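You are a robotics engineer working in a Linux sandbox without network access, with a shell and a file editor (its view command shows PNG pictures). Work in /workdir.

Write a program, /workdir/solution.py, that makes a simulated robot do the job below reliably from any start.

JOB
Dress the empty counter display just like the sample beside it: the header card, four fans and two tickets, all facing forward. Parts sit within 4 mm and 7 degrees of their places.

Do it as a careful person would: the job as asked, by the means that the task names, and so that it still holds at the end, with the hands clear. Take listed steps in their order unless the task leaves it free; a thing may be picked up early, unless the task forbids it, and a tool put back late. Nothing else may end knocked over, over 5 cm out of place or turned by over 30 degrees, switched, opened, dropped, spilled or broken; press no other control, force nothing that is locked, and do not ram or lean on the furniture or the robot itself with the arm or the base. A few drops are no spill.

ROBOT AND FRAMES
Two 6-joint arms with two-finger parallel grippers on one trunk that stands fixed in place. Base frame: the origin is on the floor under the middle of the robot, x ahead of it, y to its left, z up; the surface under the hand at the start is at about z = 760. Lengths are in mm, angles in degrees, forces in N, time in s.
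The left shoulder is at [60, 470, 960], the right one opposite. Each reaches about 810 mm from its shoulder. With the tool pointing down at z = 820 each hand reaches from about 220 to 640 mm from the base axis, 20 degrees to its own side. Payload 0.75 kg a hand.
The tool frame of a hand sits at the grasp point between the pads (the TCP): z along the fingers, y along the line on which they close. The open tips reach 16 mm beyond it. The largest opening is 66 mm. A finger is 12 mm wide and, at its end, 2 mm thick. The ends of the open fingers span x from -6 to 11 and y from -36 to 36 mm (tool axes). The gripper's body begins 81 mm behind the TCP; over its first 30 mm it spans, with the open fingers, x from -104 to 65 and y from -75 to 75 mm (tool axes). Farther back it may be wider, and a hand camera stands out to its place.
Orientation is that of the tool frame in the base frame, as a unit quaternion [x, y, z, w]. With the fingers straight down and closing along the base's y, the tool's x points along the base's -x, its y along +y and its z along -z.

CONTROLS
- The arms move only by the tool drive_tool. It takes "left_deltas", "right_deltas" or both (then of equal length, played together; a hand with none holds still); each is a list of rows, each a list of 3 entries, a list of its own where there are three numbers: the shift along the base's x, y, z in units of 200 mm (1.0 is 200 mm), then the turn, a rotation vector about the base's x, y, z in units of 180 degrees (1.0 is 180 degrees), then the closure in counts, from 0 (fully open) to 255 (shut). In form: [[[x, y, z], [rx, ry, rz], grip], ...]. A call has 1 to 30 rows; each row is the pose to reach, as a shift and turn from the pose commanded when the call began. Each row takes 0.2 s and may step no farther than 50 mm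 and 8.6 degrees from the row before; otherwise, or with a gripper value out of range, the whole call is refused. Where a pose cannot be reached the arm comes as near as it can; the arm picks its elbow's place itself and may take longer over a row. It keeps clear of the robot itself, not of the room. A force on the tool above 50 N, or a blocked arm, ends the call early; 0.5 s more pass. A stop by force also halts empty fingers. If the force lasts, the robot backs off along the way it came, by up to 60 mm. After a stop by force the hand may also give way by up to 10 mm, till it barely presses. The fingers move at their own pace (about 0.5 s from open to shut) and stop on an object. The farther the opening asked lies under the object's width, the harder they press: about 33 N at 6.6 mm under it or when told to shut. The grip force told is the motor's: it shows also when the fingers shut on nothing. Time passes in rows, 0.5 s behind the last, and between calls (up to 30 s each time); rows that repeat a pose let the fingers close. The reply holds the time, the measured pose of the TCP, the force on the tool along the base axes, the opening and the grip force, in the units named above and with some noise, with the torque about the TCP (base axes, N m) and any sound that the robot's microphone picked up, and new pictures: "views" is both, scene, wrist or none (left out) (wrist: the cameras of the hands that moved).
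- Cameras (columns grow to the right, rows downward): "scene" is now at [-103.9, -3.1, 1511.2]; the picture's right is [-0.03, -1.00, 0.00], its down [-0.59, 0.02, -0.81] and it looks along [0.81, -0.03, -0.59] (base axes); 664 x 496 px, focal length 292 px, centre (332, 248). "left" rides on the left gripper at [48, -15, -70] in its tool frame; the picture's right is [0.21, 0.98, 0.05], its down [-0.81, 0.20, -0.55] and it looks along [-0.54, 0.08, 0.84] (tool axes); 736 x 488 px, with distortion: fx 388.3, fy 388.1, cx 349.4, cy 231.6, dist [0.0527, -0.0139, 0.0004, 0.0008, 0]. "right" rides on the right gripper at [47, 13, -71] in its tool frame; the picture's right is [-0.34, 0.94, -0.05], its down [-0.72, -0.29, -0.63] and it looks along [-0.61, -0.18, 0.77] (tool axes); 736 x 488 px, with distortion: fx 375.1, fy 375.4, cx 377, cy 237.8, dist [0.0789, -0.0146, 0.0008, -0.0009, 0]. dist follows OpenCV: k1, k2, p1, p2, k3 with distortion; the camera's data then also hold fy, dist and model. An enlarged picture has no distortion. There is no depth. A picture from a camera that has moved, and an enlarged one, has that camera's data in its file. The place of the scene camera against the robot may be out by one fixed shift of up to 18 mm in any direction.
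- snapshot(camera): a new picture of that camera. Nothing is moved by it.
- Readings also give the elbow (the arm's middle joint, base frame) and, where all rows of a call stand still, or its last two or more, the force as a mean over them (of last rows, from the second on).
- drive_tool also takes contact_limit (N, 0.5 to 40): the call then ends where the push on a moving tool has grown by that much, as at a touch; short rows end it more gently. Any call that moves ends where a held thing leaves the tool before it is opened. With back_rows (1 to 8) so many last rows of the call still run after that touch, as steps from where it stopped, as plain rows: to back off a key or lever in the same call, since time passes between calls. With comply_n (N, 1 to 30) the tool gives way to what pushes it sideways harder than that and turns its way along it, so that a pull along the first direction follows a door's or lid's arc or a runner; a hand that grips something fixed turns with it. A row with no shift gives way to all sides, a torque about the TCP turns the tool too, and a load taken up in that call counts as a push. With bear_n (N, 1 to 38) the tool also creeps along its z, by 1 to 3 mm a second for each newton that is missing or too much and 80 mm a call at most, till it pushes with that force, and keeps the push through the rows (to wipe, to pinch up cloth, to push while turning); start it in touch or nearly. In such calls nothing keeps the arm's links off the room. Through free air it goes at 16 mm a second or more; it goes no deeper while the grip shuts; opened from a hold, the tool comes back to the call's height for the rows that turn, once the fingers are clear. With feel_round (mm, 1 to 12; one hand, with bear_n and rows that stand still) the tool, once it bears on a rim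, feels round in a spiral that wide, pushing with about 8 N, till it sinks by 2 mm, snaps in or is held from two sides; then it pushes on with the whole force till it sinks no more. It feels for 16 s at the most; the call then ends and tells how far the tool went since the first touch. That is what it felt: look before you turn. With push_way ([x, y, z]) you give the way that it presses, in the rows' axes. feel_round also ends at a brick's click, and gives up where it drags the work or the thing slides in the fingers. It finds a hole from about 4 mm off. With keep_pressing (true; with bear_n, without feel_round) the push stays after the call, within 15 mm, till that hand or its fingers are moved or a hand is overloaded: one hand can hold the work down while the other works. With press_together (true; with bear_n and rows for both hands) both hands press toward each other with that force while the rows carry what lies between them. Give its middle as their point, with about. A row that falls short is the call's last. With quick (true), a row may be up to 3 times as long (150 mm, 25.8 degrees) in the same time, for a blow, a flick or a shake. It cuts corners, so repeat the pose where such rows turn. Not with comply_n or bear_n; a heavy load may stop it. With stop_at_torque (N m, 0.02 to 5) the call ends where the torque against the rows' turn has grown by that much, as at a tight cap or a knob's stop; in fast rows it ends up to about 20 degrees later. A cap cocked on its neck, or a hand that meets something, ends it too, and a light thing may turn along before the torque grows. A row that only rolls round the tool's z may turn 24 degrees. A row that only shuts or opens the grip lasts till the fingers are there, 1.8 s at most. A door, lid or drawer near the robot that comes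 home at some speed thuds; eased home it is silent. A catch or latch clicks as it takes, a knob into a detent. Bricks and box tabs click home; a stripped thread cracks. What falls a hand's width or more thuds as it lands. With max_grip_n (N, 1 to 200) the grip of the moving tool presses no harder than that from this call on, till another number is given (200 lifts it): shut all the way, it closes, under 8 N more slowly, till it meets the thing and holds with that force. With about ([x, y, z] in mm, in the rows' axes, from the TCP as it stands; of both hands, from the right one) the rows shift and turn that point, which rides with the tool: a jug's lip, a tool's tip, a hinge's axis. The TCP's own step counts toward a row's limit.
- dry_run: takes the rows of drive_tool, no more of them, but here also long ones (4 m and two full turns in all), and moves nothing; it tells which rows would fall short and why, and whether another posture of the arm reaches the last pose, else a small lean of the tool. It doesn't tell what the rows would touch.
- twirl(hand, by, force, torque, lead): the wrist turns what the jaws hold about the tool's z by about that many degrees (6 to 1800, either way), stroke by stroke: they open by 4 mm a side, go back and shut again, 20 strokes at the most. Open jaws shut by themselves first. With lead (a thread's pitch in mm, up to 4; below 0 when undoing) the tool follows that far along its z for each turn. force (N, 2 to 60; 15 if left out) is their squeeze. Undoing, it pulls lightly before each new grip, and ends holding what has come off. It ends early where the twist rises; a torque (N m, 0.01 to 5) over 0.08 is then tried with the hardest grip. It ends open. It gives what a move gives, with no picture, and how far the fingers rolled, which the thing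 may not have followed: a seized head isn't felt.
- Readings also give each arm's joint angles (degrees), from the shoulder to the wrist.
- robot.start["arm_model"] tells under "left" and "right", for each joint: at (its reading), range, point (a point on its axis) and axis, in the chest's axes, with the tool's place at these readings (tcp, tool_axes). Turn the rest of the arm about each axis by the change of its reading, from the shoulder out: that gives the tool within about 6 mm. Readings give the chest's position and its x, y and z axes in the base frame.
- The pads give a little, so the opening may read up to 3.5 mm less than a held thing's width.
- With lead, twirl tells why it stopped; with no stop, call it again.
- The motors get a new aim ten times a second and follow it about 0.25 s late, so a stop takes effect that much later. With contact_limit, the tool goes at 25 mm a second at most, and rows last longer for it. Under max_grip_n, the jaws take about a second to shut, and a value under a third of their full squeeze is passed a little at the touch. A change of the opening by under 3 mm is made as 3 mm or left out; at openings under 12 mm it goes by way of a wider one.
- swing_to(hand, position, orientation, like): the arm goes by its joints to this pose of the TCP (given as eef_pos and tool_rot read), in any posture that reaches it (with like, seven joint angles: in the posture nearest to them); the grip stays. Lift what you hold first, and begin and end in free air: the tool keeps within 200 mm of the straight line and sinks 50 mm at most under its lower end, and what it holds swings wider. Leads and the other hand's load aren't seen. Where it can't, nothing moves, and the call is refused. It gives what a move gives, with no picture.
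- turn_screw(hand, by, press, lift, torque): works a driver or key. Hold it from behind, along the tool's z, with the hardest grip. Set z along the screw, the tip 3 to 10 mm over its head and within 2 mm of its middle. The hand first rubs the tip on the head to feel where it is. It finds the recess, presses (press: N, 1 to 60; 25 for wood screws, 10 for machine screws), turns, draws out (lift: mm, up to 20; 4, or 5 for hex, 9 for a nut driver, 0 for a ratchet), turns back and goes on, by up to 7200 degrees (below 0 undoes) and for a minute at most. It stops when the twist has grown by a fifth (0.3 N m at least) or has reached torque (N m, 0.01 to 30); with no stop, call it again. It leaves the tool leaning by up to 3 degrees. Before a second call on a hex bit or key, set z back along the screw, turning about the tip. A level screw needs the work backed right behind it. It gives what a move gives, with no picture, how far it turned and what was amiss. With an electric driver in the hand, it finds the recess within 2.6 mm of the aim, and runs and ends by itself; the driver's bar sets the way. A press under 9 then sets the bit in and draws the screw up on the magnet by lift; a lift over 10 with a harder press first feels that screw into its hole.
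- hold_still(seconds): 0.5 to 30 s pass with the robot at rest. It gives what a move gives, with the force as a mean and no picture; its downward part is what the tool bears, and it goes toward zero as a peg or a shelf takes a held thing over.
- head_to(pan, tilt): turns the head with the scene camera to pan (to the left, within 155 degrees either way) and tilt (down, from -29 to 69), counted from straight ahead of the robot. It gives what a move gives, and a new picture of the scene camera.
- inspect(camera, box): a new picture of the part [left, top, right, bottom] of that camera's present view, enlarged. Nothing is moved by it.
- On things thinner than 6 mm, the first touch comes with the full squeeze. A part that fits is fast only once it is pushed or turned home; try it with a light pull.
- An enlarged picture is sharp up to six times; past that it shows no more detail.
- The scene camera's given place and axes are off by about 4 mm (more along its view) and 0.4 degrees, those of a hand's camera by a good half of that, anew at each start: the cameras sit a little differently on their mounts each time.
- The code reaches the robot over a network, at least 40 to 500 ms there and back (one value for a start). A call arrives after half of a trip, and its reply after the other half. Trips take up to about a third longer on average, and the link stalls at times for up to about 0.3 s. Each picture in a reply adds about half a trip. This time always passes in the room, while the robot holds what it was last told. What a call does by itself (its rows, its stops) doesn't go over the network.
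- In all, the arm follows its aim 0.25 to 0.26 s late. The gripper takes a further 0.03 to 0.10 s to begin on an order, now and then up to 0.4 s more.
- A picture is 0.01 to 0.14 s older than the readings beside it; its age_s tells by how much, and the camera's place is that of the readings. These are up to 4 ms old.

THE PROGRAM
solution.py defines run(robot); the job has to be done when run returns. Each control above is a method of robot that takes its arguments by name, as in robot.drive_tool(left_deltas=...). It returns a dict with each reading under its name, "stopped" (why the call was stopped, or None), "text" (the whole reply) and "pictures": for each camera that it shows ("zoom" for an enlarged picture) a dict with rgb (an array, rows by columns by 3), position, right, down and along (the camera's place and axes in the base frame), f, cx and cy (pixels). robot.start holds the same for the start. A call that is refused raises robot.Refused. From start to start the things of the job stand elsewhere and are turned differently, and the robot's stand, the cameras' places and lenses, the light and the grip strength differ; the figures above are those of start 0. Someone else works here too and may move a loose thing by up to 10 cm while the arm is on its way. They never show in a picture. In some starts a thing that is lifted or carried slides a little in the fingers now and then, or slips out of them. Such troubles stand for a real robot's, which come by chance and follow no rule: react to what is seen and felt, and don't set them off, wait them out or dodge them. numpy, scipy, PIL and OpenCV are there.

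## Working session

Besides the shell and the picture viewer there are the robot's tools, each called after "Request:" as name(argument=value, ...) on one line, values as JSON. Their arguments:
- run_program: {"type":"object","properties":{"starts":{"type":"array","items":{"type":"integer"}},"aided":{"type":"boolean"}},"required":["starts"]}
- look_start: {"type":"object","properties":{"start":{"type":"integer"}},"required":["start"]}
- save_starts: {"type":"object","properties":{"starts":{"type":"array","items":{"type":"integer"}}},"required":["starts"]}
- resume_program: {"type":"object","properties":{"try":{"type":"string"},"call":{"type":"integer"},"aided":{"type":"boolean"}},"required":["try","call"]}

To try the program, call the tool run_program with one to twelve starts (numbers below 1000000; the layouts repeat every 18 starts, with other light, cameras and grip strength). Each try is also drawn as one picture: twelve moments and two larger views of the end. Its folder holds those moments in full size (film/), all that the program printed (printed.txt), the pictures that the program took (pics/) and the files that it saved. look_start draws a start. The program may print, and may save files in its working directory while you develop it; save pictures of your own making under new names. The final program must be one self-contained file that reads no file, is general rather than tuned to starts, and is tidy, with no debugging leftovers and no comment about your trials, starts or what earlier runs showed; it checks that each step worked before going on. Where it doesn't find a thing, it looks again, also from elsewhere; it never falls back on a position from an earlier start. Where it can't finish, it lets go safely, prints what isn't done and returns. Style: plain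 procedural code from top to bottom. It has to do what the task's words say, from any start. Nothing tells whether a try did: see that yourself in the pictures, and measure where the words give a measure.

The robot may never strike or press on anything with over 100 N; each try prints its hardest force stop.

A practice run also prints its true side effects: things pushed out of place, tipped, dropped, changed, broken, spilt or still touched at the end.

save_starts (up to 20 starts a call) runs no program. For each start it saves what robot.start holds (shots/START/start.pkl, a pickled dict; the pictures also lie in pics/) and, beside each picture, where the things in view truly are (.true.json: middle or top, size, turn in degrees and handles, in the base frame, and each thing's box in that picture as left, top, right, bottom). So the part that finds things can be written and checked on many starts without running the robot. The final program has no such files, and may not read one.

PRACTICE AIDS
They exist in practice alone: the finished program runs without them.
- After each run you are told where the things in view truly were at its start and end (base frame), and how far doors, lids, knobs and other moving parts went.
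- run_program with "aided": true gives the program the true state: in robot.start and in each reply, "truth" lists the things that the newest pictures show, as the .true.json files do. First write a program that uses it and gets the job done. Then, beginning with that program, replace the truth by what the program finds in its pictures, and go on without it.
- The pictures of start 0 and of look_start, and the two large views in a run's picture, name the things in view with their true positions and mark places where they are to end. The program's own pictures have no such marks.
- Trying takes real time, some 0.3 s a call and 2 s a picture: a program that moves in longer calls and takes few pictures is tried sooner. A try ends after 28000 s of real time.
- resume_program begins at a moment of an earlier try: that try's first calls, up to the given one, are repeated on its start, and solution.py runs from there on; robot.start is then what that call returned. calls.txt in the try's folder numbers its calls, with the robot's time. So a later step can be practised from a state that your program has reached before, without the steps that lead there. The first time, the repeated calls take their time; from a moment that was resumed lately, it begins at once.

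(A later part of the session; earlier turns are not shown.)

```bash
cd /workdir && cat src/b_shapes.py src/c_edges.py
```

```text
# ---------------------------------------------------------------- shapes of the things, at their nominal size

BENCH_COLOUR = (50, 70, 55)
FLOOR = 12.0
SEATS = {'card': shift(0, 44, FLOOR),
         'fan 1': shift(-99, -4, FLOOR), 'fan 2': shift(-33, -4, FLOOR),
         'fan 3': shift(33, -4, FLOOR), 'fan 4': shift(99, -4, FLOOR),
         'ticket 1': shift(-66, -37.9, FLOOR), 'ticket 2': shift(66, -37.9, FLOOR)}
SEAT_DEPTH = {'card': 28.0, 'fan': 28.0, 'ticket': 14.0}
FANS = [name for name in SEATS if name.startswith('fan')]
TICKETS = [name for name in SEATS if name.startswith('ticket')]


def kind(name):
    return name.split()[0]


def box(x0, x1, y0, y1, z0, z1):
    return np.array(list(itertools.product((x0, x1), (y0, y1), (z0, z1))), float)


def rounded(width, depth, radius, z):
    """The corners of a level rectangle with rounded corners."""
    return np.array([[sx * (width / 2 - radius) + radius * np.cos(a), sy * (depth / 2 - radius) + radius * np.sin(a), z]
                     for k, (sx, sy) in enumerate([(1, 1), (-1, 1), (-1, -1), (1, -1)])
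                     for a in np.linspace(k, k + 1, 3) * np.pi / 2])


def drum(profile, z, sides=32):
    """The corners of a round body along y, from its (radius, y) profile."""
    return np.array([[r * np.cos(a), y, z + r * np.sin(a)] for r, y in profile
                     for a in np.arange(sides) * 2 * np.pi / sides])


def solid(points, colour, lit=None):
    """A convex solid with the colour of its upright and of its upturned faces.  Without a colour it only hides."""
    points = np.array(points, float)
    hull = ConvexHull(points)
    planes = hull.equations
    edges = [np.delete(hull.simplices[i], k) for i in range(len(planes)) for k, j in enumerate(hull.neighbors[i])
             if j > i and planes[i, :3] @ planes[j, :3] < 0.999]
    colour = np.full(3, np.nan) if colour is None else np.array(colour, float)
    return {'points': points, 'edges': np.array(edges), 'colour': colour,
            'lit': np.minimum(1.4 * colour, 255) if lit is None else np.array(lit, float),
            'planes': planes[np.unique(np.round(planes, 3) + 0.0, axis=0, return_index=True)[1]]}


def moved(solids, T):
    return [solid(apply(T, s['points']), s['colour'], s['lit']) for s in solids]


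def plinth_shape():
    wall, rim = (165, 163, 155), (250, 250, 250)
    solids = [solid(box(-140, 140, -43.3, 55.2, 0, FLOOR), wall, (190, 188, 182)),
              solid(box(-140, 140, -55, -43.3, 0, 23.7), wall, rim),
              solid(box(-139.5, 139.5, -55.3, -55, 0.3, 23.4), (140, 50, 30))]
    for seat, outer, inner, thick, mouth, gap in (('card', 125.5, 121.2, 6.4, 3.25, 2.4),
                                                  ('ticket 1', 26.2, 23.4, 4.4, 2.3, 1.4),
                                                  ('ticket 2', 26.2, 23.4, 4.4, 2.3, 1.4)):
        top = SEAT_DEPTH[kind(seat)]
        for k in (1, -1):
            lead_in = [[x, k * y, z] for x in (-inner, inner)
                       for y, z in ((mouth, 0), (mouth, top), (gap, top - 1.6), (gap, 0))]
            solids += moved([solid(box(-inner, inner, k * mouth, k * thick, 0, top), wall, rim),
                             solid(box(k * inner, k * outer, -thick, thick, 0, top), wall, rim),
                             solid(lead_in, (90, 88, 85), rim)], SEATS[seat])
    for seat in FANS:
        for profile, colour in (([(0, 0), (0, 28), (3.1, 28), (3.1, 0)], wall),
                                ([(3.1, 0), (3.1, 28), (5.1, 26), (5.1, 0)], (115, 113, 108))):
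            rings = apply(SEATS[seat], [rounded(51.5 - 2 * d, 35.5 - 2 * d, 7.4 - d, z) for d, z in profile])
            solids += [solid(np.concatenate([rings[:, i], rings[:, i - 1]]), colour, rim) for i in range(12)]
        solids.append(solid(apply(SEATS[seat], box(-21, 21, -13, 13, 0, 0.2)), (115, 113, 108), (115, 113, 108)))
    return solids


def rest_shape():
    return [solid(box(*size), (110, 70, 35), (175, 120, 75)) for size in (
        (-110, 110, -55, 55, 0, 9.6), (-100, 100, 27.5, 37.5, 9.6, 33.8), (-100, 100, 42.5, 52.5, 9.6, 33.8),
        (-90, 90, -45, -39.7, 9.6, 21.8), (-90, 90, -36.9, -31.6, 9.6, 21.8))]


def card_shape():
    return [solid(box(-120, 120, -1.9, 2, 0, 235), (200, 190, 170)),
            solid(box(-120, 120, -2, -1.9, 183.3, 235), (215, 85, 35))]


def ticket_shape(colour):
    return [solid(box(-22.5, 22.5, -1, 1, 0, 42), colour)]


def fan_shape(colour):
    grey = (115, 115, 125)
    handle = [rounded(39.7 - 2 * d, 24 - 2 * d, 4.3, z) for d, z in ((1.7, 0), (0, 2), (0, 111.2), (2.2, 117.8))]
    return [solid(np.concatenate(handle), colour),
            solid(drum([(28, -20.9), (28, 27), (25.5, 29.5)], 145), colour),
            solid(drum([(28, -20.9), (28, -28.2), (26.7, -29.5)], 145), grey),
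            solid(drum([(22, -29.6), (22, -28.5)], 145, 24), (35, 30, 30)),
            solid(box(-19.95, 19.95, -7, 7, 9.8, 94.8), grey),
            solid(drum([(6, -12.3), (6, 0)], 74.6, 10), grey)]


def sample_shape():
    solids = plinth_shape() + moved(card_shape(), SEATS['card'])
    solids.append(solid(box(-75, 75, 44, 48, 240, 295), None))
    for seat in FANS:
        solids += moved(fan_shape((150, 145, 135))[1:4] + fan_shape(None)[:1], SEATS[seat])
    for seat in TICKETS:
        solids += moved(ticket_shape(None), SEATS[seat])
    return solids


# ---------------------------------------------------------------- matching shapes to the edges in a picture


def to_lab(rgb):
    rgb = np.asarray(rgb, np.float32) / 255
    return cv2.cvtColor(rgb.reshape(-1, 1, 3), cv2.COLOR_RGB2Lab).reshape(rgb.shape)


def make_view(picture, camera):
    """A picture freed of distortion, with the camera's frame as it was read."""
    rgb = np.ascontiguousarray(picture['rgb'], np.uint8)
    f, centre = picture['f'], np.array([picture['cx'], picture['cy']]) - 0.5
    if picture.get('dist') is not None:
        plain = np.array([[f, 0, centre[0]], [0, f, centre[1]], [0, 0, 1]])
        lens = plain.copy()
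        lens[1, 1] = picture.get('fy', f)
        maps = cv2.initUndistortRectifyMap(lens, np.asarray(picture['dist'], float), None, plain,
                                           rgb.shape[1::-1], cv2.CV_32FC1)
        rgb = cv2.remap(rgb, *maps, cv2.INTER_CUBIC, borderMode=cv2.BORDER_REPLICATE)
    axes = Rotation.from_matrix(np.column_stack([picture['right'], picture['down'], picture['along']])).as_matrix()
    return {'camera': camera, 'rgb': rgb, 'lab': cv2.GaussianBlur(to_lab(rgb), (0, 0), 0.7), 'f': f,
            'centre': centre, 'size': np.array(rgb.shape[1::-1]), 'read': pose(axes, picture['position'])}


def pixels(view, points):
    """Where points given in the camera's frame fall in the picture."""
    return view['centre'] + view['f'] * points[..., :2] / np.maximum(points[..., 2:], 1.0)


def normals(view, T, points, directions):
    d = pixels(view, apply(T, points + 0.1 * directions)) - pixels(view, apply(T, points))
    return d[:, ::-1] * [1, -1] / (norm(d, axis=1)[:, None] + 1e-12)


def cast(bodies, rays, up):
    """Depth and rough colour seen along rays (x/z, y/z); bodies are pairs of solids and their frame in the camera."""
    depth = np.full(len(rays), np.inf)
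    rgb = np.tile(np.array(BENCH_COLOUR, float), (len(rays), 1))
    directions = np.column_stack([rays, np.ones(len(rays))])
    for solids, T in bodies:
        back = inv(T)
        own_up = unit(back[:3, :3] @ up)
        for s in solids:
            corners = apply(T, s['points'])
            if corners[:, 2].max() < 1:
                continue
            near = np.arange(len(rays))
            if corners[:, 2].min() > 1:
                flat = corners[:, :2] / corners[:, 2:]
                (x0, y0), (x1, y1) = flat.min(0), flat.max(0)
                near = np.flatnonzero((rays[:, 0] >= x0) & (rays[:, 0] <= x1) & (rays[:, 1] >= y0) & (rays[:, 1] <= y1))
            if not len(near):
                continue
            faces = s['planes'][:, :3]
            slope = directions[near] @ (faces @ back[:3, :3]).T + 1e-12
            t = -(faces @ back[:3, 3] + s['planes'][:, 3]) / slope
            entries = np.where(slope < 0, t, -np.inf)
            entry = entries.max(1)
            hit = (entry < np.where(slope > 0, t, np.inf).min(1)) & (entry > 0) & (entry < depth[near])
            light = np.clip(faces[entries.argmax(1)[hit]] @ own_up, -0.3, 1)[:, None]
            depth[near[hit]] = entry[hit]
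            rgb[near[hit]] = s['colour'] + light * (s['lit'] - s['colour'])
    return depth, rgb


def outline(view, solids, T, others=(), gap=5.0, margin=0):
    """Points on those edges of a shape that should show in the view, with the change of colour across each."""
    a = np.concatenate([s['points'][s['edges'][:, 0]] for s in solids])
    b = np.concatenate([s['points'][s['edges'][:, 1]] for s in solids])
    counts = np.minimum(norm(pixels(view, apply(T, a)) - pixels(view, apply(T, b)), axis=1) / gap + 0.6, 200).astype(int)
    edge = np.repeat(np.arange(len(a)), counts)
    along = (np.arange(len(edge)) - np.repeat(np.cumsum(counts) - counts, counts) + 0.5) / counts[edge]
    points = a[edge] + (b - a)[edge] * along[:, None]
    directions = (b - a)[edge] / norm((b - a)[edge], axis=1)[:, None]
    ahead = apply(T, points)
    uv = pixels(view, ahead)
    inside = (ahead[:, 2] > 15) & (uv > 2 - margin).all(1) & (uv < view['size'] - 3 + margin).all(1)
    points, directions, distance, uv = points[inside], directions[inside], ahead[inside, 2], uv[inside]
    if not len(points):
        return {'points': points, 'directions': directions, 'steps': points}
    across = 0.4 * normals(view, T, points, directions)
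    rays = (np.concatenate([uv + across, uv - across]) - view['centre']) / view['f']
    depth, rgb = cast([(solids, T), *others], rays, view['read'][2, :3])
    sides = to_lab(np.nan_to_num(rgb)).reshape(2, -1, 3)
    steps = sides[0] - sides[1]
    shown = (~np.isnan(rgb[:, 0]).reshape(2, -1).any(0) & (norm(steps, axis=1) > 11)
             & (np.abs(depth.reshape(2, -1).min(0) - distance) < 4 * distance / view['f'] + 0.5))
    return {'points': points[shown], 'directions': directions[shown],
            'steps': steps[shown] / norm(steps[shown], axis=1)[:, None]}


def thinned(line, count):
    keep = np.unique(np.linspace(0, len(line['points']) - 1, min(count, len(line['points']))).astype(int))
    return {key: values[keep] for key, values in line.items()}


def nearest_edges(view, T, line, reach):
    """For each outline point: its normal, and the weight and offset of the best like edge along it."""
    uv = pixels(view, apply(T, line['points']))
    n = normals(view, T, line['points'], line['directions'])
    offsets = np.arange(-np.ceil(2 * reach) - 2, np.ceil(2 * reach) + 3) / 2
    profile = 0
    for aside in (-1.5, 0, 1.5):
        at = ((uv + aside * n[:, ::-1] * [1, -1])[:, None] + offsets[:, None] * n[:, None]).astype(np.float32)
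        profile += cv2.remap(view['lab'], at[..., 0], at[..., 1], cv2.INTER_LINEAR, borderMode=cv2.BORDER_REPLICATE) / 3
    slope = np.einsum('nkc,nc->nk', profile[:, 2:] - profile[:, :-2], line['steps'])
    before, here, after, offsets = slope[:, :-2], slope[:, 1:-1], slope[:, 2:], offsets[2:-2]
    weight = np.where((here >= before) & (here > after) & (here > 1.5), here / (np.abs(here) + 5), 0)
    best = np.arange(len(uv)), (weight * np.exp(-0.7 * (offsets / reach) ** 2)).argmax(1)
    peak = 0.25 * (before - after)[best] / np.minimum((before - 2 * here + after)[best], -1e-6)
    return n, weight[best], offsets[best[1]] + np.clip(peak, -0.25, 0.25)


def confirmed(view, T, line):
    """Which outline points lie on a like edge of the picture."""
    _, weight, offset = nearest_edges(view, T, line, 2)
    return (weight > 0.27) & (np.abs(offset) < 1.2)


def edge_field(view, cell):
    """The picture's colour gradients, of bounded length, in cells of so many pixels."""
    if ('field', cell) not in view:
        soft = cv2.GaussianBlur(view['lab'], (0, 0), 0.5 * cell)
        field = np.concatenate([cv2.Sobel(soft, cv2.CV_32F, 1, 0), cv2.Sobel(soft, cv2.CV_32F, 0, 1)], 2)[::cell, ::cell]
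        view['field', cell] = field / (norm(field, axis=2, keepdims=True) + 40 / cell ** 0.5)
    return view['field', cell]


def slide(view, T, line, reach, cell):
    """The shift in the picture, within reach pixels, at which an outline fits best, and its score."""
    field, r = edge_field(view, cell), int(np.ceil(reach / cell))
    at = np.round(pixels(view, apply(T, line['points'])) / cell).astype(int)
    wanted = normals(view, T, line['points'], line['directions'])[:, :, None] * line['steps'][:, None]
    total = np.zeros((2 * r + 1, 2 * r + 1), np.float32)
    rows, columns = field.shape[:2]
    for (u, v), gradient in zip(at.tolist(), wanted.reshape(-1, 6).astype(np.float32)):
        u0, u1, v0, v1 = max(u - r, 0), min(u + r + 1, columns), max(v - r, 0), min(v + r + 1, rows)
        if u0 < u1 and v0 < v1:
            total[v0 - v + r:v1 - v + r, u0 - u + r:u1 - u + r] += field[v0:v1, u0:u1] @ gradient
    v, u = np.unravel_index(total.argmax(), total.shape)
    return np.array([u - r, v - r]) * cell, total.max() / max(len(at), 1)


def refine(items, frames, x, spread, reaches):
    """Adjust parameters x, expected within spread of zero, till the outlines lie on the pictures' edges.

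    items are pairs of a view and an outline; frames(x) gives for each the shape's frame in the camera.
    Returns x and its covariance.
    """
    x, prior = np.array(x, float), 1 / np.square(spread)
    for reach in reaches:
        now = np.array(frames(x))
        change = np.stack([(np.array(frames(x + d)) - now)[:, :3] * 1e3 for d in 1e-3 * np.eye(len(x))], -1)
        slopes, offsets, weights = [], [], []
        for (view, line), T, dT in zip(items, now, change):
            n, weight, offset = nearest_edges(view, T, line, reach)
            p = apply(T, line['points'])
            sideways = np.column_stack([n, -(n * p[:, :2]).sum(1) / p[:, 2]]) * view['f'] / p[:, 2:]
            lever = sideways[:, :, None] * np.column_stack([line['points'], np.ones(len(p))])[:, None]
            slopes.append(lever.reshape(-1, 12) @ dT.reshape(12, -1))
            offsets.append(offset)
            weights.append(weight)
        slopes, offsets, weights = np.concatenate(slopes), np.concatenate(offsets), np.concatenate(weights)
        step = np.zeros(len(x))
        for width in reach / np.arange(1.0, 5.0):
            trust = 0.3 * weights / (1 + ((offsets - slopes @ step) / width) ** 2) ** 1.5
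            information = slopes.T @ (slopes * trust[:, None]) + np.diag(prior)
            step = np.linalg.solve(information, slopes.T @ (trust * offsets) - x * prior)
        x += step
    return x, inv(information)


def on_level(view, camera, uv, z):
    """The point at height z that shows at a pixel."""
    ray = camera[:3, :3] @ np.r_[(uv - view['centre']) / view['f'], 1]
    return camera[:3, 3] + ray * (z - camera[2, 3]) / ray[2]


def scan(view, camera, solids, stance, level, yaws, sizes, keep=4):
    """Search a view for a shape that stands on the bench in a given stance.

    Returns the likeliest places, each as (score, share of confirmed edges, frame, size).
    """
    found, reach = [], 64
    anchors = [on_level(view, camera, np.array([u, v]), level)
               for u in np.arange(reach, view['size'][0] + reach / 2, 2 * reach - 8)
               for v in np.arange(reach, view['size'][1] + reach / 2, 2 * reach - 8)]
    middle = on_level(view, camera, view['size'] / 2, level)
    for yaw in yaws:
        turned = turn('z', yaw)
        line = thinned(outline(view, solids, inv(camera) @ shift(*middle) @ turned @ stance, margin=300), 120)
        for anchor, size in itertools.product(anchors, sizes):
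            T = inv(camera) @ shift(*anchor) @ turned @ scaled(size) @ stance
            offset, score = slide(view, T, line, reach, 4)
            found.append((score, on_level(view, camera, pixels(view, apply(inv(camera), anchor)) + offset, level), yaw, size))
    places, tried = [], []
    for _, at, yaw, size in sorted(found, key=lambda f: -f[0]):
        if any(norm(at - p) < 25 and abs((yaw - a + 180) % 360 - 180) < 20 for p, a in tried):
            continue
        tried.append((at, yaw))

        def frames(x):
            return [inv(camera) @ shift(*at + [x[0], x[1], 0]) @ turn('z', yaw + x[2]) @ scaled(size + x[3] / 100) @ stance]

        x = np.zeros(4)
        for reaches in ((8, 6, 4), (3, 2, 2)):
            line = outline(view, solids, frames(x)[0], margin=300)
            x, _ = refine([(view, line)], frames, x, [10, 10, 5, 3 if len(sizes) > 1 else 0.5], reaches)
        T = frames(x)[0]
        size += x[3] / 100
        places.append((slide(view, T, line, 0, 2)[1], confirmed(view, T, line).mean(), camera @ T @ scaled(1 / size), size))
        if len(places) == keep:
            break
    return places


def colour_at(view, T, points):
    """The median colour of the picture at points of a shape."""
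    u, v = np.clip(np.round(pixels(view, apply(T, points))), 0, view['size'] - 1).astype(int).T
    return np.median(view['rgb'][v, u], axis=0)
```

```bash
cd /workdir && cat dev/lib0.py dev/dbg.py dev/t8.py dev/mont.py
```

```text
import numpy as np, cv2, pickle, time
from scipy.spatial.transform import Rotation as Rot

SIDE = {'left': 1.0, 'right': -1.0}
SH = {'left': np.array([60., 470., 960.]), 'right': np.array([60., -470., 960.])}
L1, L2, L3, BEND = 305.94, 300.0, 199.8, np.radians(11.31)
LIM = np.radians([[-175, 175], [-104, 70], [2, 178], [-175, 175], [-105, 126], [-175, 175]])
FL = np.array([[0, 0, 1.], [0, 1, 0], [-1, 0, 0]])

def rx(a): c, s = np.cos(a), np.sin(a); return np.array([[1, 0, 0], [0, c, -s], [0, s, c]])
def ry(a): c, s = np.cos(a), np.sin(a); return np.array([[c, 0, s], [0, 1, 0], [-s, 0, c]])
def rz(a): c, s = np.cos(a), np.sin(a); return np.array([[c, -s, 0], [s, c, 0], [0, 0, 1]])
def pose(R, p):
    T = np.eye(4); T[:3, :3] = R; T[:3, 3] = p; return T
def unit(v): v = np.asarray(v, float); return v / np.linalg.norm(v)

def joints(rep, h):
    a = np.radians(rep[h + '_joint angles']); s = -SIDE[h]
    return np.array([s * a[0], a[1], a[3], s * a[4], a[5], s * a[6]])

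def fk(h, q):
    R = rz(q[0]) @ ry(q[1])
    e = SH[h] + R @ ry(BEND) @ [0, 0, L1]
    R = R @ ry(q[2] - np.pi / 2)
    w = e + R @ [L2, 0, 0]
    R = R @ rx(q[3]) @ ry(q[4]) @ rx(q[5])
    return pose(R @ FL, w + R @ [L3, 0, 0])

def ik(h, T):
    w = T[:3, 3] - L3 * T[:3, 2] - SH[h]
    d = np.linalg.norm(w)
    if d > L1 + L2 - 0.5: return []
    q0 = np.arctan2(w[1], w[0])
    el = np.arccos((d * d - L1 * L1 - L2 * L2) / (2 * L1 * L2))
    q1 = np.arctan2(np.hypot(w[0], w[1]), w[2]) - np.arctan2(L2 * np.sin(el), L1 + L2 * np.cos(el)) - BEND
    q2 = el + BEND
    M = (rz(q0) @ ry(q1 + q2 - np.pi / 2)).T @ T[:3, :3] @ FL.T
    out = []
    for s in (1, -1):
        q = np.array([q0, q1, q2, np.arctan2(s * M[1, 0], -s * M[2, 0]), s * np.arccos(np.clip(M[0, 0], -1, 1)), np.arctan2(s * M[0, 1], s * M[0, 2])])
        if np.all(q > LIM[:, 0]) and np.all(q < LIM[:, 1]): out.append(q)
    return out

def read(rep, h):
    return pose(Rot.from_quat(rep[h + '_tool_rot']).as_matrix(), rep[h + '_eef_pos'])

def tool(p, z, y):
    z = unit(z); y = unit(np.asarray(y, float) - z * np.dot(z, y))
    return pose(np.column_stack([np.cross(y, z), y, z]), p)

S = {}
LOG = []
def note(tag, rep):
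    S['rep'] = rep if 'left_eef_pos' in rep else S['rep']
    d = {k: v for k, v in rep.items()}
    d['tag'] = tag; d['cmd'] = {h: S['cmd'][h].copy() for h in SIDE}
    LOG.append(d)
    return rep
def dump(): pickle.dump(LOG, open('log.pkl', 'wb'))
def init(robot):
    S['robot'] = robot; S['rep'] = robot.start
    S['cmd'] = {h: read(robot.start, h) for h in SIDE}
    S['grip'] = {h: 0 for h in SIDE}
    note('start', robot.start)

def send(h, poses, grip=None, tag='', **kw):
    if grip is not None: S['grip'][h] = grip
    for i in range(0, len(poses), 30):
        C = S['cmd'][h]
        rows = [[((T[:3, 3] - C[:3, 3]) / 200).tolist(), (Rot.from_matrix(T[:3, :3] @ C[:3, :3].T).as_rotvec() / np.pi).tolist(), S['grip'][h]] for T in poses[i:i + 30]]
        rep = S['robot'].drive_tool(**{h + '_deltas': rows}, **kw)
        S['cmd'][h] = poses[i:i + 30][-1].copy()
        note(tag, rep)
        if rep['stopped']:
            print('STOPPED', tag, rep['stopped']); S['cmd'][h] = read(rep, h); break
    return rep

def line(h, T, step=30, turn=7, **kw):
    C = S['cmd'][h]
    rv = Rot.from_matrix(T[:3, :3] @ C[:3, :3].T).as_rotvec()
    n = int(max(1, np.ceil(np.linalg.norm(T[:3, 3] - C[:3, 3]) / step), np.ceil(np.degrees(np.linalg.norm(rv)) / turn)))
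    return send(h, [pose(Rot.from_rotvec(rv * k / n).as_matrix() @ C[:3, :3], C[:3, 3] + (T[:3, 3] - C[:3, 3]) * k / n) for k in range(1, n + 1)], **kw)

def jmove(h, q1, **kw):
    qm = joints(S['rep'], h)
    if np.shape(q1) == (4, 4):
        q1 = min(ik(h, q1), key=lambda q: np.abs(q - qm).sum())
    q0 = min(ik(h, S['cmd'][h]), key=lambda q: np.abs(q - qm).sum())
    n = 1
    while True:
        P = [fk(h, q0 + (q1 - q0) * k / n) for k in range(n + 1)]
        if all(np.linalg.norm(a[:3, 3] - b[:3, 3]) < 35 and Rot.from_matrix(a[:3, :3] @ b[:3, :3].T).magnitude() < np.radians(8) for a, b in zip(P, P[1:])) and np.abs(q1-q0).max()/n < np.radians(10): break
        n += 1
    return send(h, P[1:], **kw)

def proj(pic, P):
    d = np.asarray(P, float) - pic['position']
    z = d @ pic['along']
    return np.stack([pic['cx'] + pic['f'] * (d @ pic['right']) / z, pic['cy'] + pic.get('fy', pic['f']) * (d @ pic['down']) / z], -1)

def zoom(cam, pic, P, k, tag=''):
    u, v = proj(pic, P); H, W = pic['rgb'].shape[:2]
    w, hh = W / k / 2, H / k / 2
    u = np.clip(u, w, W - w); v = np.clip(v, hh, H - hh)
    return note(tag, S['robot'].inspect(camera=cam, box=[int(u - w), int(v - hh), int(u + w), int(v + hh)]))

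def things(rep, name):
    t = rep['truth']
    if isinstance(t, dict): t = t['things']
    return [x for x in t if x['name'] == name]
import pickle, time, glob, sys
np.set_printoptions(precision=2,suppress=True,linewidth=170)
def draw(view, items, k=1):
    im = cv2.resize(view['rgb'], None, fx=k, fy=k, interpolation=cv2.INTER_CUBIC)
    for T, line in items:
        if not len(line['points']): continue
        for p, good in zip(pixels(view, apply(T, line['points'])), confirmed(view,T,line)):
            cv2.circle(im, tuple(int(v) for v in np.clip(np.round(((p + 0.5) * k - 0.5) * 16), -1e6, 1e6)), 12, (0, 90, 255) if good else (255, 0, 255), -1, cv2.LINE_AA, 4)
    return im
def show(ims, cols=2, name='/workdir/pics/m.png', sc=1):
    h = max(i.shape[0] for i in ims); w = max(i.shape[1] for i in ims)
    M = np.zeros((h * ((len(ims) + cols - 1) // cols), w * cols, 3), np.uint8)
    for k, i in enumerate(ims): M[k // cols * h:k // cols * h + i.shape[0], k % cols * w:k % cols * w + i.shape[1]] = i
    if sc != 1: M = cv2.resize(M, None, fx=sc, fy=sc, interpolation=cv2.INTER_AREA)
    cv2.imwrite(name, M[:, :, ::-1])
for f in ['../src/a_geometry.py','../src/b_shapes.py','../src/c_edges.py','dbg.py']: exec(open(f).read())
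LY={}
SM=sample_shape(); PM=plinth_shape(); RM=rest_shape()+moved(card_shape(),shift(0,40,10))
side=shift(0,0,24.7)@turn('y',86.8)@shift(0,0,-86.7)
for s in range(18):
    L=pickle.load(open(glob.glob(f'../runs/01[01]_start{s}/log.pkl')[0],'rb')); t0=time.time()
    V=[make_view(r['pictures']['zoom'],'scene') for r in L if r['tag']=='tile']
    tr=[r for r in L if r['tag']=='head'][0]['truth']; tr=tr['things'] if isinstance(tr,dict) else tr
    P=[t for t in tr if t['name']=='display plinth'][0]; z=P['foot_top_z'][0]
    def find(M,st,yaws,sizes):
        c=sorted([(*p,v) for v in V for p in scan(v,v['read'],M,st,z,yaws,sizes,3)],key=lambda p:-p[0]*p[1])
        nx=[p for p in c if norm(p[2][:3,3]-c[0][2][:3,3])>30][0]
        return c[0],f'{c[0][0]:.2f}/{c[0][1]:.2f}({nx[0]:.2f}/{nx[1]:.2f})'
    p,a=find(PM,np.eye(4),range(-135,-44,4),(.94,1,1.06)); sc=p[3]
    sm,b=find(SM,np.eye(4),range(-125,-54,4),(sc,))
    r,c=find(RM,np.eye(4),range(-135,-44,4),(sc,))
    v=sm[4]; fans=[]; o=''
    for seat in FANS:
        col=colour_at(v,inv(v['read'])@sm[2]@scaled(sc)@SEATS[seat],[[x,y,172] for x in (-6,0,6) for y in (-12,-6,0,6,12)])
        f,d=find(fan_shape(col/1.3),side,range(0,360,8),(sc,)); fans.append(f[2]); 
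        cen=apply(f[2]@scaled(sc),[0,0,86.7]); o+=f' {d}e{min(norm(cen-t["centre"]) for t in tr if t["name"]=="display fan"):.0f}'
    off=np.r_[np.array(P['centre'][:2])-p[2][:2,3],0]
    print(s,a,off[:2].round(),round(sc*280-P['size'][0]),b,c,o,'%.0fs'%(time.time()-t0),flush=True)
    O=shift(*off)
    LY[s]=dict(z=z,scale=P['size'][0]/280,plinth=O@p[2],sample=O@sm[2],rest=O@r[2],fans=[O@f for f in fans])
pickle.dump(LY,open('layouts.pkl','wb'))
import sys
from PIL import Image, ImageDraw
def mont(out, files, cols=2, sc=1.0):
    ims=[Image.open(f).convert('RGB') for f in files]
    w=int(max(i.width for i in ims)*sc); h=int(max(i.height for i in ims)*sc)
    M=Image.new('RGB',(w*cols,h*((len(ims)+cols-1)//cols)))
    for k,(i,f) in enumerate(zip(ims,files)):
        i=i.resize((int(i.width*sc),int(i.height*sc)),Image.LANCZOS)
        ImageDraw.Draw(i).text((3,3),f.split('/')[-1],fill=(255,255,0))
        M.paste(i,(w*(k%cols),h*(k//cols)))
    M.save(out)
if __name__=='__main__':
    mont('/workdir/pics/m.png',sys.argv[3:],int(sys.argv[1]),float(sys.argv[2]))
```

```bash
cd /workdir && ls runs/007_start2 runs/007_start2/pics | head -80; python3 - <<'E'
import pickle,numpy as np
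np.set_printoptions(precision=0,suppress=True,linewidth=200)
L=pickle.load(open('dev/layouts.pkl','rb'))
def y(T): return np.degrees(np.arctan2(T[1,0],T[0,0]))
for s,l in L.items():
    print(s,l['z'],round(l['scale'],3),'P',l['plinth'][:2,3],round(y(l['plinth'])),'R',l['rest'][:2,3],round(y(l['rest'])),'S',l['sample'][:2,3],round(y(l['sample'])),[ (int(f[0,3]),int(f[1,3]),int(np.degrees(np.arctan2(f[1,2],f[0,2])))) for f in l['fans']])
E
```

```text
runs/007_start2:
calls.txt
film
film.png
log.pkl
pics
printed.txt
solution.py

runs/007_start2/pics:
000_left.json
000_left.png
000_right.json
000_right.png
000_scene.json
000_scene.png
006_scene.json
006_scene.png
007_zoom.json
007_zoom.png
008_zoom.json
008_zoom.png
009_zoom.json
009_zoom.png
010_zoom.json
010_zoom.png
011_zoom.json
011_zoom.png
012_zoom.json
012_zoom.png
013_zoom.json
013_zoom.png
014_zoom.json
014_zoom.png
018_left.json
018_left.png
019_zoom.json
019_zoom.png
024_left.json
024_left.png
025_zoom.json
025_zoom.png
030_left.json
030_left.png
032_zoom.json
032_zoom.png
037_left.json
037_left.png
038_zoom.json
038_zoom.png
044_left.json
044_left.png
045_zoom.json
045_zoom.png
052_left.json
052_left.png
053_zoom.json
053_zoom.png
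058_left.json
058_left.png
059_zoom.json
059_zoom.png
064_left.json
064_left.png
065_zoom.json
065_zoom.png
071_left.json
071_left.png
072_zoom.json
072_zoom.png
079_right.json
079_right.png
080_zoom.json
080_zoom.png
085_right.json
085_right.png
086_zoom.json
086_zoom.png
091_right.json
091_right.png
0 760.0 0.925 P [644. 132.] -88 R [ 595. -180.] -91 S [733. 428.] -103 [(537, 266, -96), (436, -91, -106), (581, 508, -71), (447, 103, -97)]
1 752.0 0.993 P [469. 183.] -68 R [544. -94.] -86 S [417. 560.] -77 [(421, -62, -85), (292, 124, -67), (237, 572, -65), (297, 359, -86)]
2 768.0 0.971 P [494. -72.] -99 R [ 510. -376.] -99 S [558. 299.] -95 [(324, -306, -98), (385, 188, 72), (404, 131, -99), (324, -306, -98)]
3 761.0 1.061 P [477. -28.] -103 R [ 510. -357.] -85 S [493. 329.] -88 [(339, -52, -97), (391, -12, 102), (320, 404, -65), (399, -446, 111)]
4 759.0 0.95 P [544. -19.] -86 R [ 592. -288.] -68 S [505. 362.] -82 [(314, 257, 72), (423, 14, -84), (421, 211, -93), (476, -348, 127)]
5 765.0 0.95 P [587. 196.] -73 R [ 594. -124.] -80 S [578. 483.] -85 [(432, 75, -87), (456, 322, -83), (443, -128, -83), (429, 537, -81)]
6 769.0 1.029 P [516. 167.] -77 R [ 534. -199.] -77 S [488. 517.] -85 [(367, 167, 102), (362, -100, -87), (343, -68, 86), (277, 564, -78)]
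7 757.0 0.964 P [607. 150.] -100 R [ 505. -163.] -98 S [674. 500.] -103 [(415, 316, -91), (482, 569, -67), (519, 377, -99), (400, 16, -116)]
8 756.0 1.068 P [560. 140.] -93 R [ 629. -205.] -89 S [541. 473.] -81 [(453, 514, -106), (428, 302, -92), (462, -142, -82), (453, 514, -106)]
9 769.0 1.061 P [612. -38.] -90 R [ 625. -338.] -90 S [648. 326.] -91 [(455, -11, 84), (478, -55, -85), (500, 385, -93), (520, -466, 103)]
10 757.0 1.011 P [514. 161.] -88 R [ 516. -145.] -80 S [475. 559.] -86 [(411, 175, -98), (299, 375, -85), (345, -199, 94), (366, 441, 121)]
11 753.0 0.946 P [518.  -5.] -92 R [ 515. -290.] -100 S [561. 379.] -94 [(412, -209, -112), (441, 217, -112), (371, 458, -74), (365, 26, -95)]
12 767.0 0.975 P [524.  -4.] -103 R [ 481. -309.] -88 S [573. 379.] -95 [(278, -367, 69), (374, 55, 80), (398, -17, -113), (278, -367, 69)]
13 759.0 1.004 P [563. -16.] -94 R [ 527. -319.] -85 S [584. 351.] -95 [(392, 208, -69), (455, 266, 105), (350, -400, 93), (392, 208, -69)]
14 761.0 0.957 P [631. 103.] -114 R [ 607. -280.] -87 S [704. 405.] -97 [(477, 70, -93), (444, 125, 69), (595, 516, -90), (451, -358, 93)]
15 757.0 1.05 P [535.  99.] -94 R [ 508. -244.] -89 S [565. 446.] -94 [(361, -178, -102), (378, 525, -92), (359, 308, -81), (361, -178, -102)]
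16 754.0 0.954 P [510.  15.] -72 R [ 513. -286.] -80 S [450. 319.] -80 [(278, 194, 96), (392, -275, 96), (387, -306, -91), (278, 194, 96)]
17 753.0 1.014 P [532. 227.] -89 R [ 505. -147.] -93 S [559. 567.] -94 [(388, 218, -105), (400, 276, 93), (352, -44, -83), (431, 487, 104)]
```

View /workdir/start0/pics/000_scene.png

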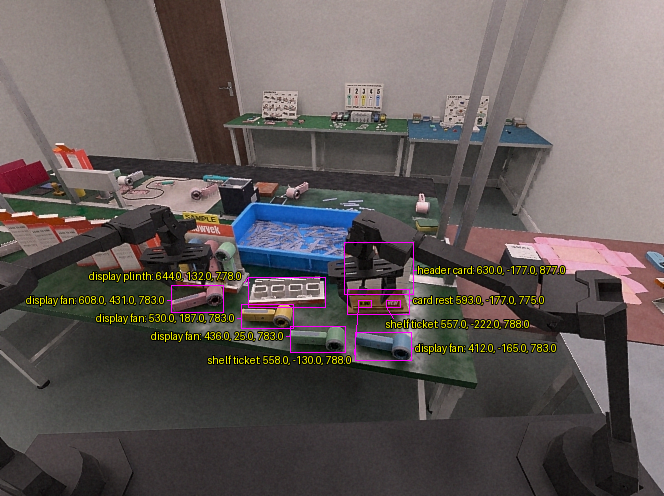

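```bash
cd /workdir && python3 dev/mont.py 3 0.8 runs/007_start2/pics/00[6789]_*.png runs/007_start2/pics/01[01]_*.png; python3 - <<'E'
import pickle,glob
L=pickle.load(open('runs/010_start2/log.pkl','rb'))
r=[r for r in L if r['tag']=='head'][0]
tr=r['truth']; tr=tr['things'] if isinstance(tr,dict) else tr
for t in tr: print(t)
print([ (x['tag'],list(x.get('pictures',{}))) for x in L])
print(r['text'])
E
cat dev/e6.py; cat dev/vis0.py | head -50 >/dev/null; cat dev/shape.py | sed -n 1,200p
```

```text
{'name': 'display plinth', 'centre': [494.0, -72.0, 787.0], 'size': [272.0, 108.0, 39.0], 'yaw': -99.0, 'tilt': 0, 'foot_top_z': [768.0, 807.0]}
{'name': 'header card', 'centre': [548.0, -379.0, 892.0], 'size': [234.0, 4.0, 229.0], 'yaw': -99.0, 'tilt': 1, 'foot_top_z': [777.0, 1006.0]}
{'name': 'display fan', 'centre': [314.0, -387.0, 792.0], 'size': [55.0, 60.0, 169.0], 'yaw': -99.0, 'tilt': 87, 'foot_top_z': [760.0, 824.0]}
{'name': 'display fan', 'centre': [413.0, 266.0, 792.0], 'size': [55.0, 60.0, 169.0], 'yaw': 73.0, 'tilt': 87, 'foot_top_z': [760.0, 824.0]}
{'name': 'display fan', 'centre': [391.0, 45.0, 792.0], 'size': [55.0, 60.0, 169.0], 'yaw': -100.0, 'tilt': 87, 'foot_top_z': [760.0, 824.0]}
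{'name': 'display fan', 'centre': [357.0, -175.0, 792.0], 'size': [55.0, 60.0, 169.0], 'yaw': 107.0, 'tilt': 87, 'foot_top_z': [760.0, 824.0]}
{'name': 'shelf ticket', 'centre': [465.0, -415.0, 798.0], 'size': [44.0, 2.0, 41.0], 'yaw': -99.0, 'tilt': 0, 'foot_top_z': [777.0, 818.0]}
{'name': 'shelf ticket', 'centre': [480.0, -319.0, 798.0], 'size': [44.0, 2.0, 41.0], 'yaw': -99.0, 'tilt': 0, 'foot_top_z': [777.0, 818.0]}
{'name': 'carton flap', 'centre': [552.0, 619.0, 987.0], 'moves': 'turns', 'axis': [0.26, -0.96, 0.0], 'pivot': [571.0, 624.0, 958.0], 'now': 125.0, 'shut_open': [0.0, 150.0]}
{'name': 'carton flap', 'centre': [557.0, 719.0, 987.0], 'moves': 'turns', 'axis': [0.36, -0.93, 0.0], 'pivot': [576.0, 726.0, 958.0], 'now': 125.0, 'shut_open': [0.0, 150.0]}
{'name': 'carton flap', 'centre': [572.0, 455.0, 987.0], 'moves': 'turns', 'axis': [0.82, -0.58, 0.0], 'pivot': [583.0, 471.0, 958.0], 'now': 125.0, 'shut_open': [0.0, 150.0]}
[('start', ['scene', 'right', 'left']), ('', []), ('', []), ('', []), ('', []), ('head', ['scene']), ('tile', ['zoom']), ('tile', ['zoom']), ('tile', ['zoom'])]
clock: 11.7
left_eef_pos: [178.8, 570.9, 1158.2]
left_tool_rot: [-0.338, 0.932, 0.034, 0.124]
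left_ft_force: [4.0, 1.7, 5.8]
left_wrist_torque: [-0.09, 0.19, 0.05]
left_grip_width: 65.9
left_gripper_force: 0.0
left_joint angles: [-42.8, -43.6, 0.0, 107.3, 2.0, 101.7, -2.4]
left_elbow: [-60.0, 359.0, 1218.0]
right_eef_pos: [179.7, -570.6, 1149.6]
right_tool_rot: [0.338, 0.932, -0.044, 0.126]
right_ft_force: [4.1, -2.0, 4.8]
right_wrist_torque: [-0.04, -0.06, -0.01]
right_grip_width: 65.9
right_gripper_force: 0.1
right_joint angles: [-40.4, -44.6, 0.0, 109.6, 0.3, 99.7, -0.4]
right_elbow: [-68.2, -361.1, 1216.0]
chest position: [0.1, -0.1, 959.9]
chest axes: [[1.0, 0.0, 0.0], [0.0, 1.0, 0.0], [0.0, 0.0, 1.0]]
head pan, tilt: [5.1, 48.1]
def run(robot):
    init(robot)
    for h in SIDE:
        C=S['cmd'][h].copy(); C[2,3]=max(C[2,3],1080)
        while not ik(h,C): C[:3,3]+=5*unit(SH[h]-C[:3,3])*[1,1,0]
        line(h,C)
        r=jmove(h, np.radians([SIDE[h]*40,-45,110,0,100,0]))
    r=note('head',robot.head_to(pan=5,tilt=48))
    pic=r['pictures']['scene']
    for y in (-280,120,520): zoom('scene',pic,[500,y,810],2.8,'tile')
    dump()
exec(open('lib0.py').read()); exec(open('vis0.py').read())
np.set_printoptions(precision=2,suppress=True,linewidth=160)
def coarse(v,M,T0,reach=70,rolls=range(-9,10,3),ks=(0.95,1,1.05),others=()):
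    c=apply(T0,np.mean([s['points'].mean(0) for s in M],0)); best=None
    pts=outline(v,M,T0,margin=40)
    for roll in rolls:
      for k in ks:
        R=Rot.from_rotvec(unit(c)*np.radians(roll)).as_matrix()
        T=pose(R,c*(k-1))@T0
        d,sc=slide(v,T,pts,reach)
        if best is None or sc>best[0]:
            u=unit(np.r_[(pixels(v,c)+d-v['c'])/v['f'],1])
            best=(sc,pose(Rot.from_rotvec(np.cross(unit(c),u)).as_matrix(),[0,0,0])@T)
    return best[1]
def bundle(fn,p,free,obs,rounds=((6,4),(4,3),(3,2),(2,2),(2,1.5))):
    global solid
    real=solid; p=dict(p); p0=dict(p)
    def ends(M,p):
        global solid
        solid=lambda P,*a,**k:np.array(P,float)
        Q=fn(p); solid=real
        return np.concatenate([q[s['edges'][:,0]] for q,s in zip(Q,M)]),np.concatenate([q[s['edges'][:,1]] for q,s in zip(Q,M)])
    X=np.zeros((len(obs),6)) 
    for i,o in enumerate(obs): X[i]=untwist(inv(o['T0'])@o['T'])
    for rr in rounds:
        M=fn(p); PT=[outline(o['v'],M,o['T0']@twist(x)) for o,x in zip(obs,X)]
        for reach in rr:
            AB=ends(M,p); dAB=[ends(M,{**p,k:p[k]+1e-3}) for k in free]
            n=len(free)+X.size; Js=[];rs=[];ws=[]
            for i,(o,pts) in enumerate(zip(obs,PT)):
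                f=lambda ab:ab[0][pts['e']]+(ab[1]-ab[0])[pts['e']]*pts['t'][:,None]
                pts['P']=f(AB); T=o['T0']@twist(X[i]); v=o['v']
                _,nn,w,off=search(v,T,pts,reach); uv=pixels(v,apply(T,pts['P']))
                J=np.zeros((len(off),n))
                for j,ab in enumerate(dAB): J[:,j]=((pixels(v,apply(T,f(ab)))-uv)*nn).sum(1)*1e3
                for j in range(6): J[:,len(free)+6*i+j]=((pixels(v,apply(o['T0']@twist(X[i]+1e-3*np.eye(6)[j]),pts['P']))-uv)*nn).sum(1)*1e3
                Js.append(J);rs.append(off);ws.append(w)
            J,r,w=map(np.concatenate,(Js,rs,ws)); dx=np.zeros(n)
            sig=np.r_[np.ones(len(free))*2,np.concatenate([o['sig'] for o in obs])]; cur=np.r_[[p[k]-p0[k] for k in free],X.ravel()]
            for s in (reach,reach/2,reach/3,reach/4):
                wt=0.3*w/(1+((r-J@dx)/s)**2)**1.5
                dx=np.linalg.solve(J.T@(J*wt[:,None])+np.diag(sig**-2.),J.T@(wt*r)-cur/sig**2)
            for j,k in enumerate(free): p[k]+=dx[j]
            X+=dx[len(free):].reshape(-1,6)
    M=fn(p)
    for o,x in zip(obs,X):
        o['T']=o['T0']@twist(x); o['pts']=outline(o['v'],M,o['T']); o['x']=x
    print({k:round(float(a),2) for k,a in p.items()}); print([round(support(o['v'],o['T'],o['pts']),2) for o in obs])
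    return p
def mkobs(pic,M,W,scene,**kw):
    v=make_view(pic); T0=inv(v['T'])@W
    T=coarse(v,M,T0,**({'rolls':[0],'ks':(.98,1,1.02)} if scene else kw))
    return dict(v=v,T0=T0,T=T,sig=np.array([12,12,12,.4,.4,.6]) if scene else np.array([15,15,15,4,4,4.]))
FN=dict(w=40,d=24,r=3,c0=3,h0=3,h1=110,h2=118,c1=3,R=28,zc=145,y0=-31,y1=-22,y2=30,sw=7,s0=10,s1=95,bz=75,br=5.5,ri=21,cb=1.5,cf=1.5)
def fan_model(p=FN,col=(190,125,140)):
    g=type('o',(),p); G=(115,115,125)
    disc=lambda r,y,z,n=32:[[r*np.cos(a),y,z+r*np.sin(a)] for a in np.arange(n)*2*np.pi/n]
    return [solid(np.concatenate([rounded(g.w-2*c,g.d-2*c,g.r,z,3) for c,z in [(g.c0,0),(0,g.h0),(0,g.h1),(g.c1,g.h2)]]),col),
      solid(disc(g.R,g.y1,g.zc)+disc(g.R,g.y2-g.cb,g.zc)+disc(g.R-g.cb,g.y2,g.zc),col),
      solid(disc(g.R,g.y1,g.zc)+disc(g.R,g.y0+g.cf,g.zc)+disc(g.R-g.cf,g.y0,g.zc),G),
      solid(disc(g.ri,g.y0-.1,g.zc,24)+disc(g.ri,g.y0+1,g.zc,24),(35,30,30)),
      solid(box(-g.w/2-.1,g.w/2+.1,-g.sw,g.sw,g.s0,g.s1),G),
      solid(disc(g.br,-g.d/2-.3,g.bz,10)+disc(g.br,0,g.bz,10),G)]
RS=dict(hb=10,xa=100,ya0=30,ya1=37.5,ha=34,xb=90,yb=-38,gb=1.6,wb=6.5,hc=20,yc=40,lean=1,band=185,t1=-50,t2=50,ty1=-38,ty2=-38,ct=1.5,tt=1,tw=22.5,th=52,cw=120,ch=245,cx=0)
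def rest_model(p=RS):
    g=type('o',(),p); W=(110,70,35); T=(175,120,75)
    card=lambda z0,z1,e:[[g.cx+x,g.yc+y+g.lean*(z-127)/57.3,z] for x in(-g.cw,g.cw) for y in(-g.ct-e,g.ct-e) for z in (z0,z1)]
    return [solid(box(-110,110,-55,55,0,g.hb),W,T),solid(box(-g.xa,g.xa,g.ya0,g.ya1,g.hb,g.ha),W,T),
      solid(box(-g.xb,g.xb,g.yb-g.wb,g.yb-g.gb,g.hb,g.hc),W,T),solid(box(-g.xb,g.xb,g.yb+g.gb,g.yb+g.wb,g.hb,g.hc),W,T),
      solid(card(10,g.band+10,0),(195,188,175)),solid(card(g.band+10,g.ch,0),(215,85,35),(250,230,180)),
      solid(box(g.t1-g.tw,g.t1+g.tw,g.ty1-g.tt,g.ty1+g.tt,10,g.th),(185,160,20)),solid(box(g.t2-g.tw,g.t2+g.tw,g.ty2-g.tt,g.ty2+g.tt,10,g.th),(160,30,25))]
def flat(P,n): return pose(rz(np.radians(P['yaw'])),[*P['centre'][:2],P['foot_top_z'][0]])@scaled(P['size'][0]/n)
def fanpose(f):
    return pose(rz(np.radians(f['yaw']))@ry(np.radians(86.8)),f['centre'])@scaled(f['size'][2]/173.5)@pose(np.eye(3),[0,0,-86.7])
```

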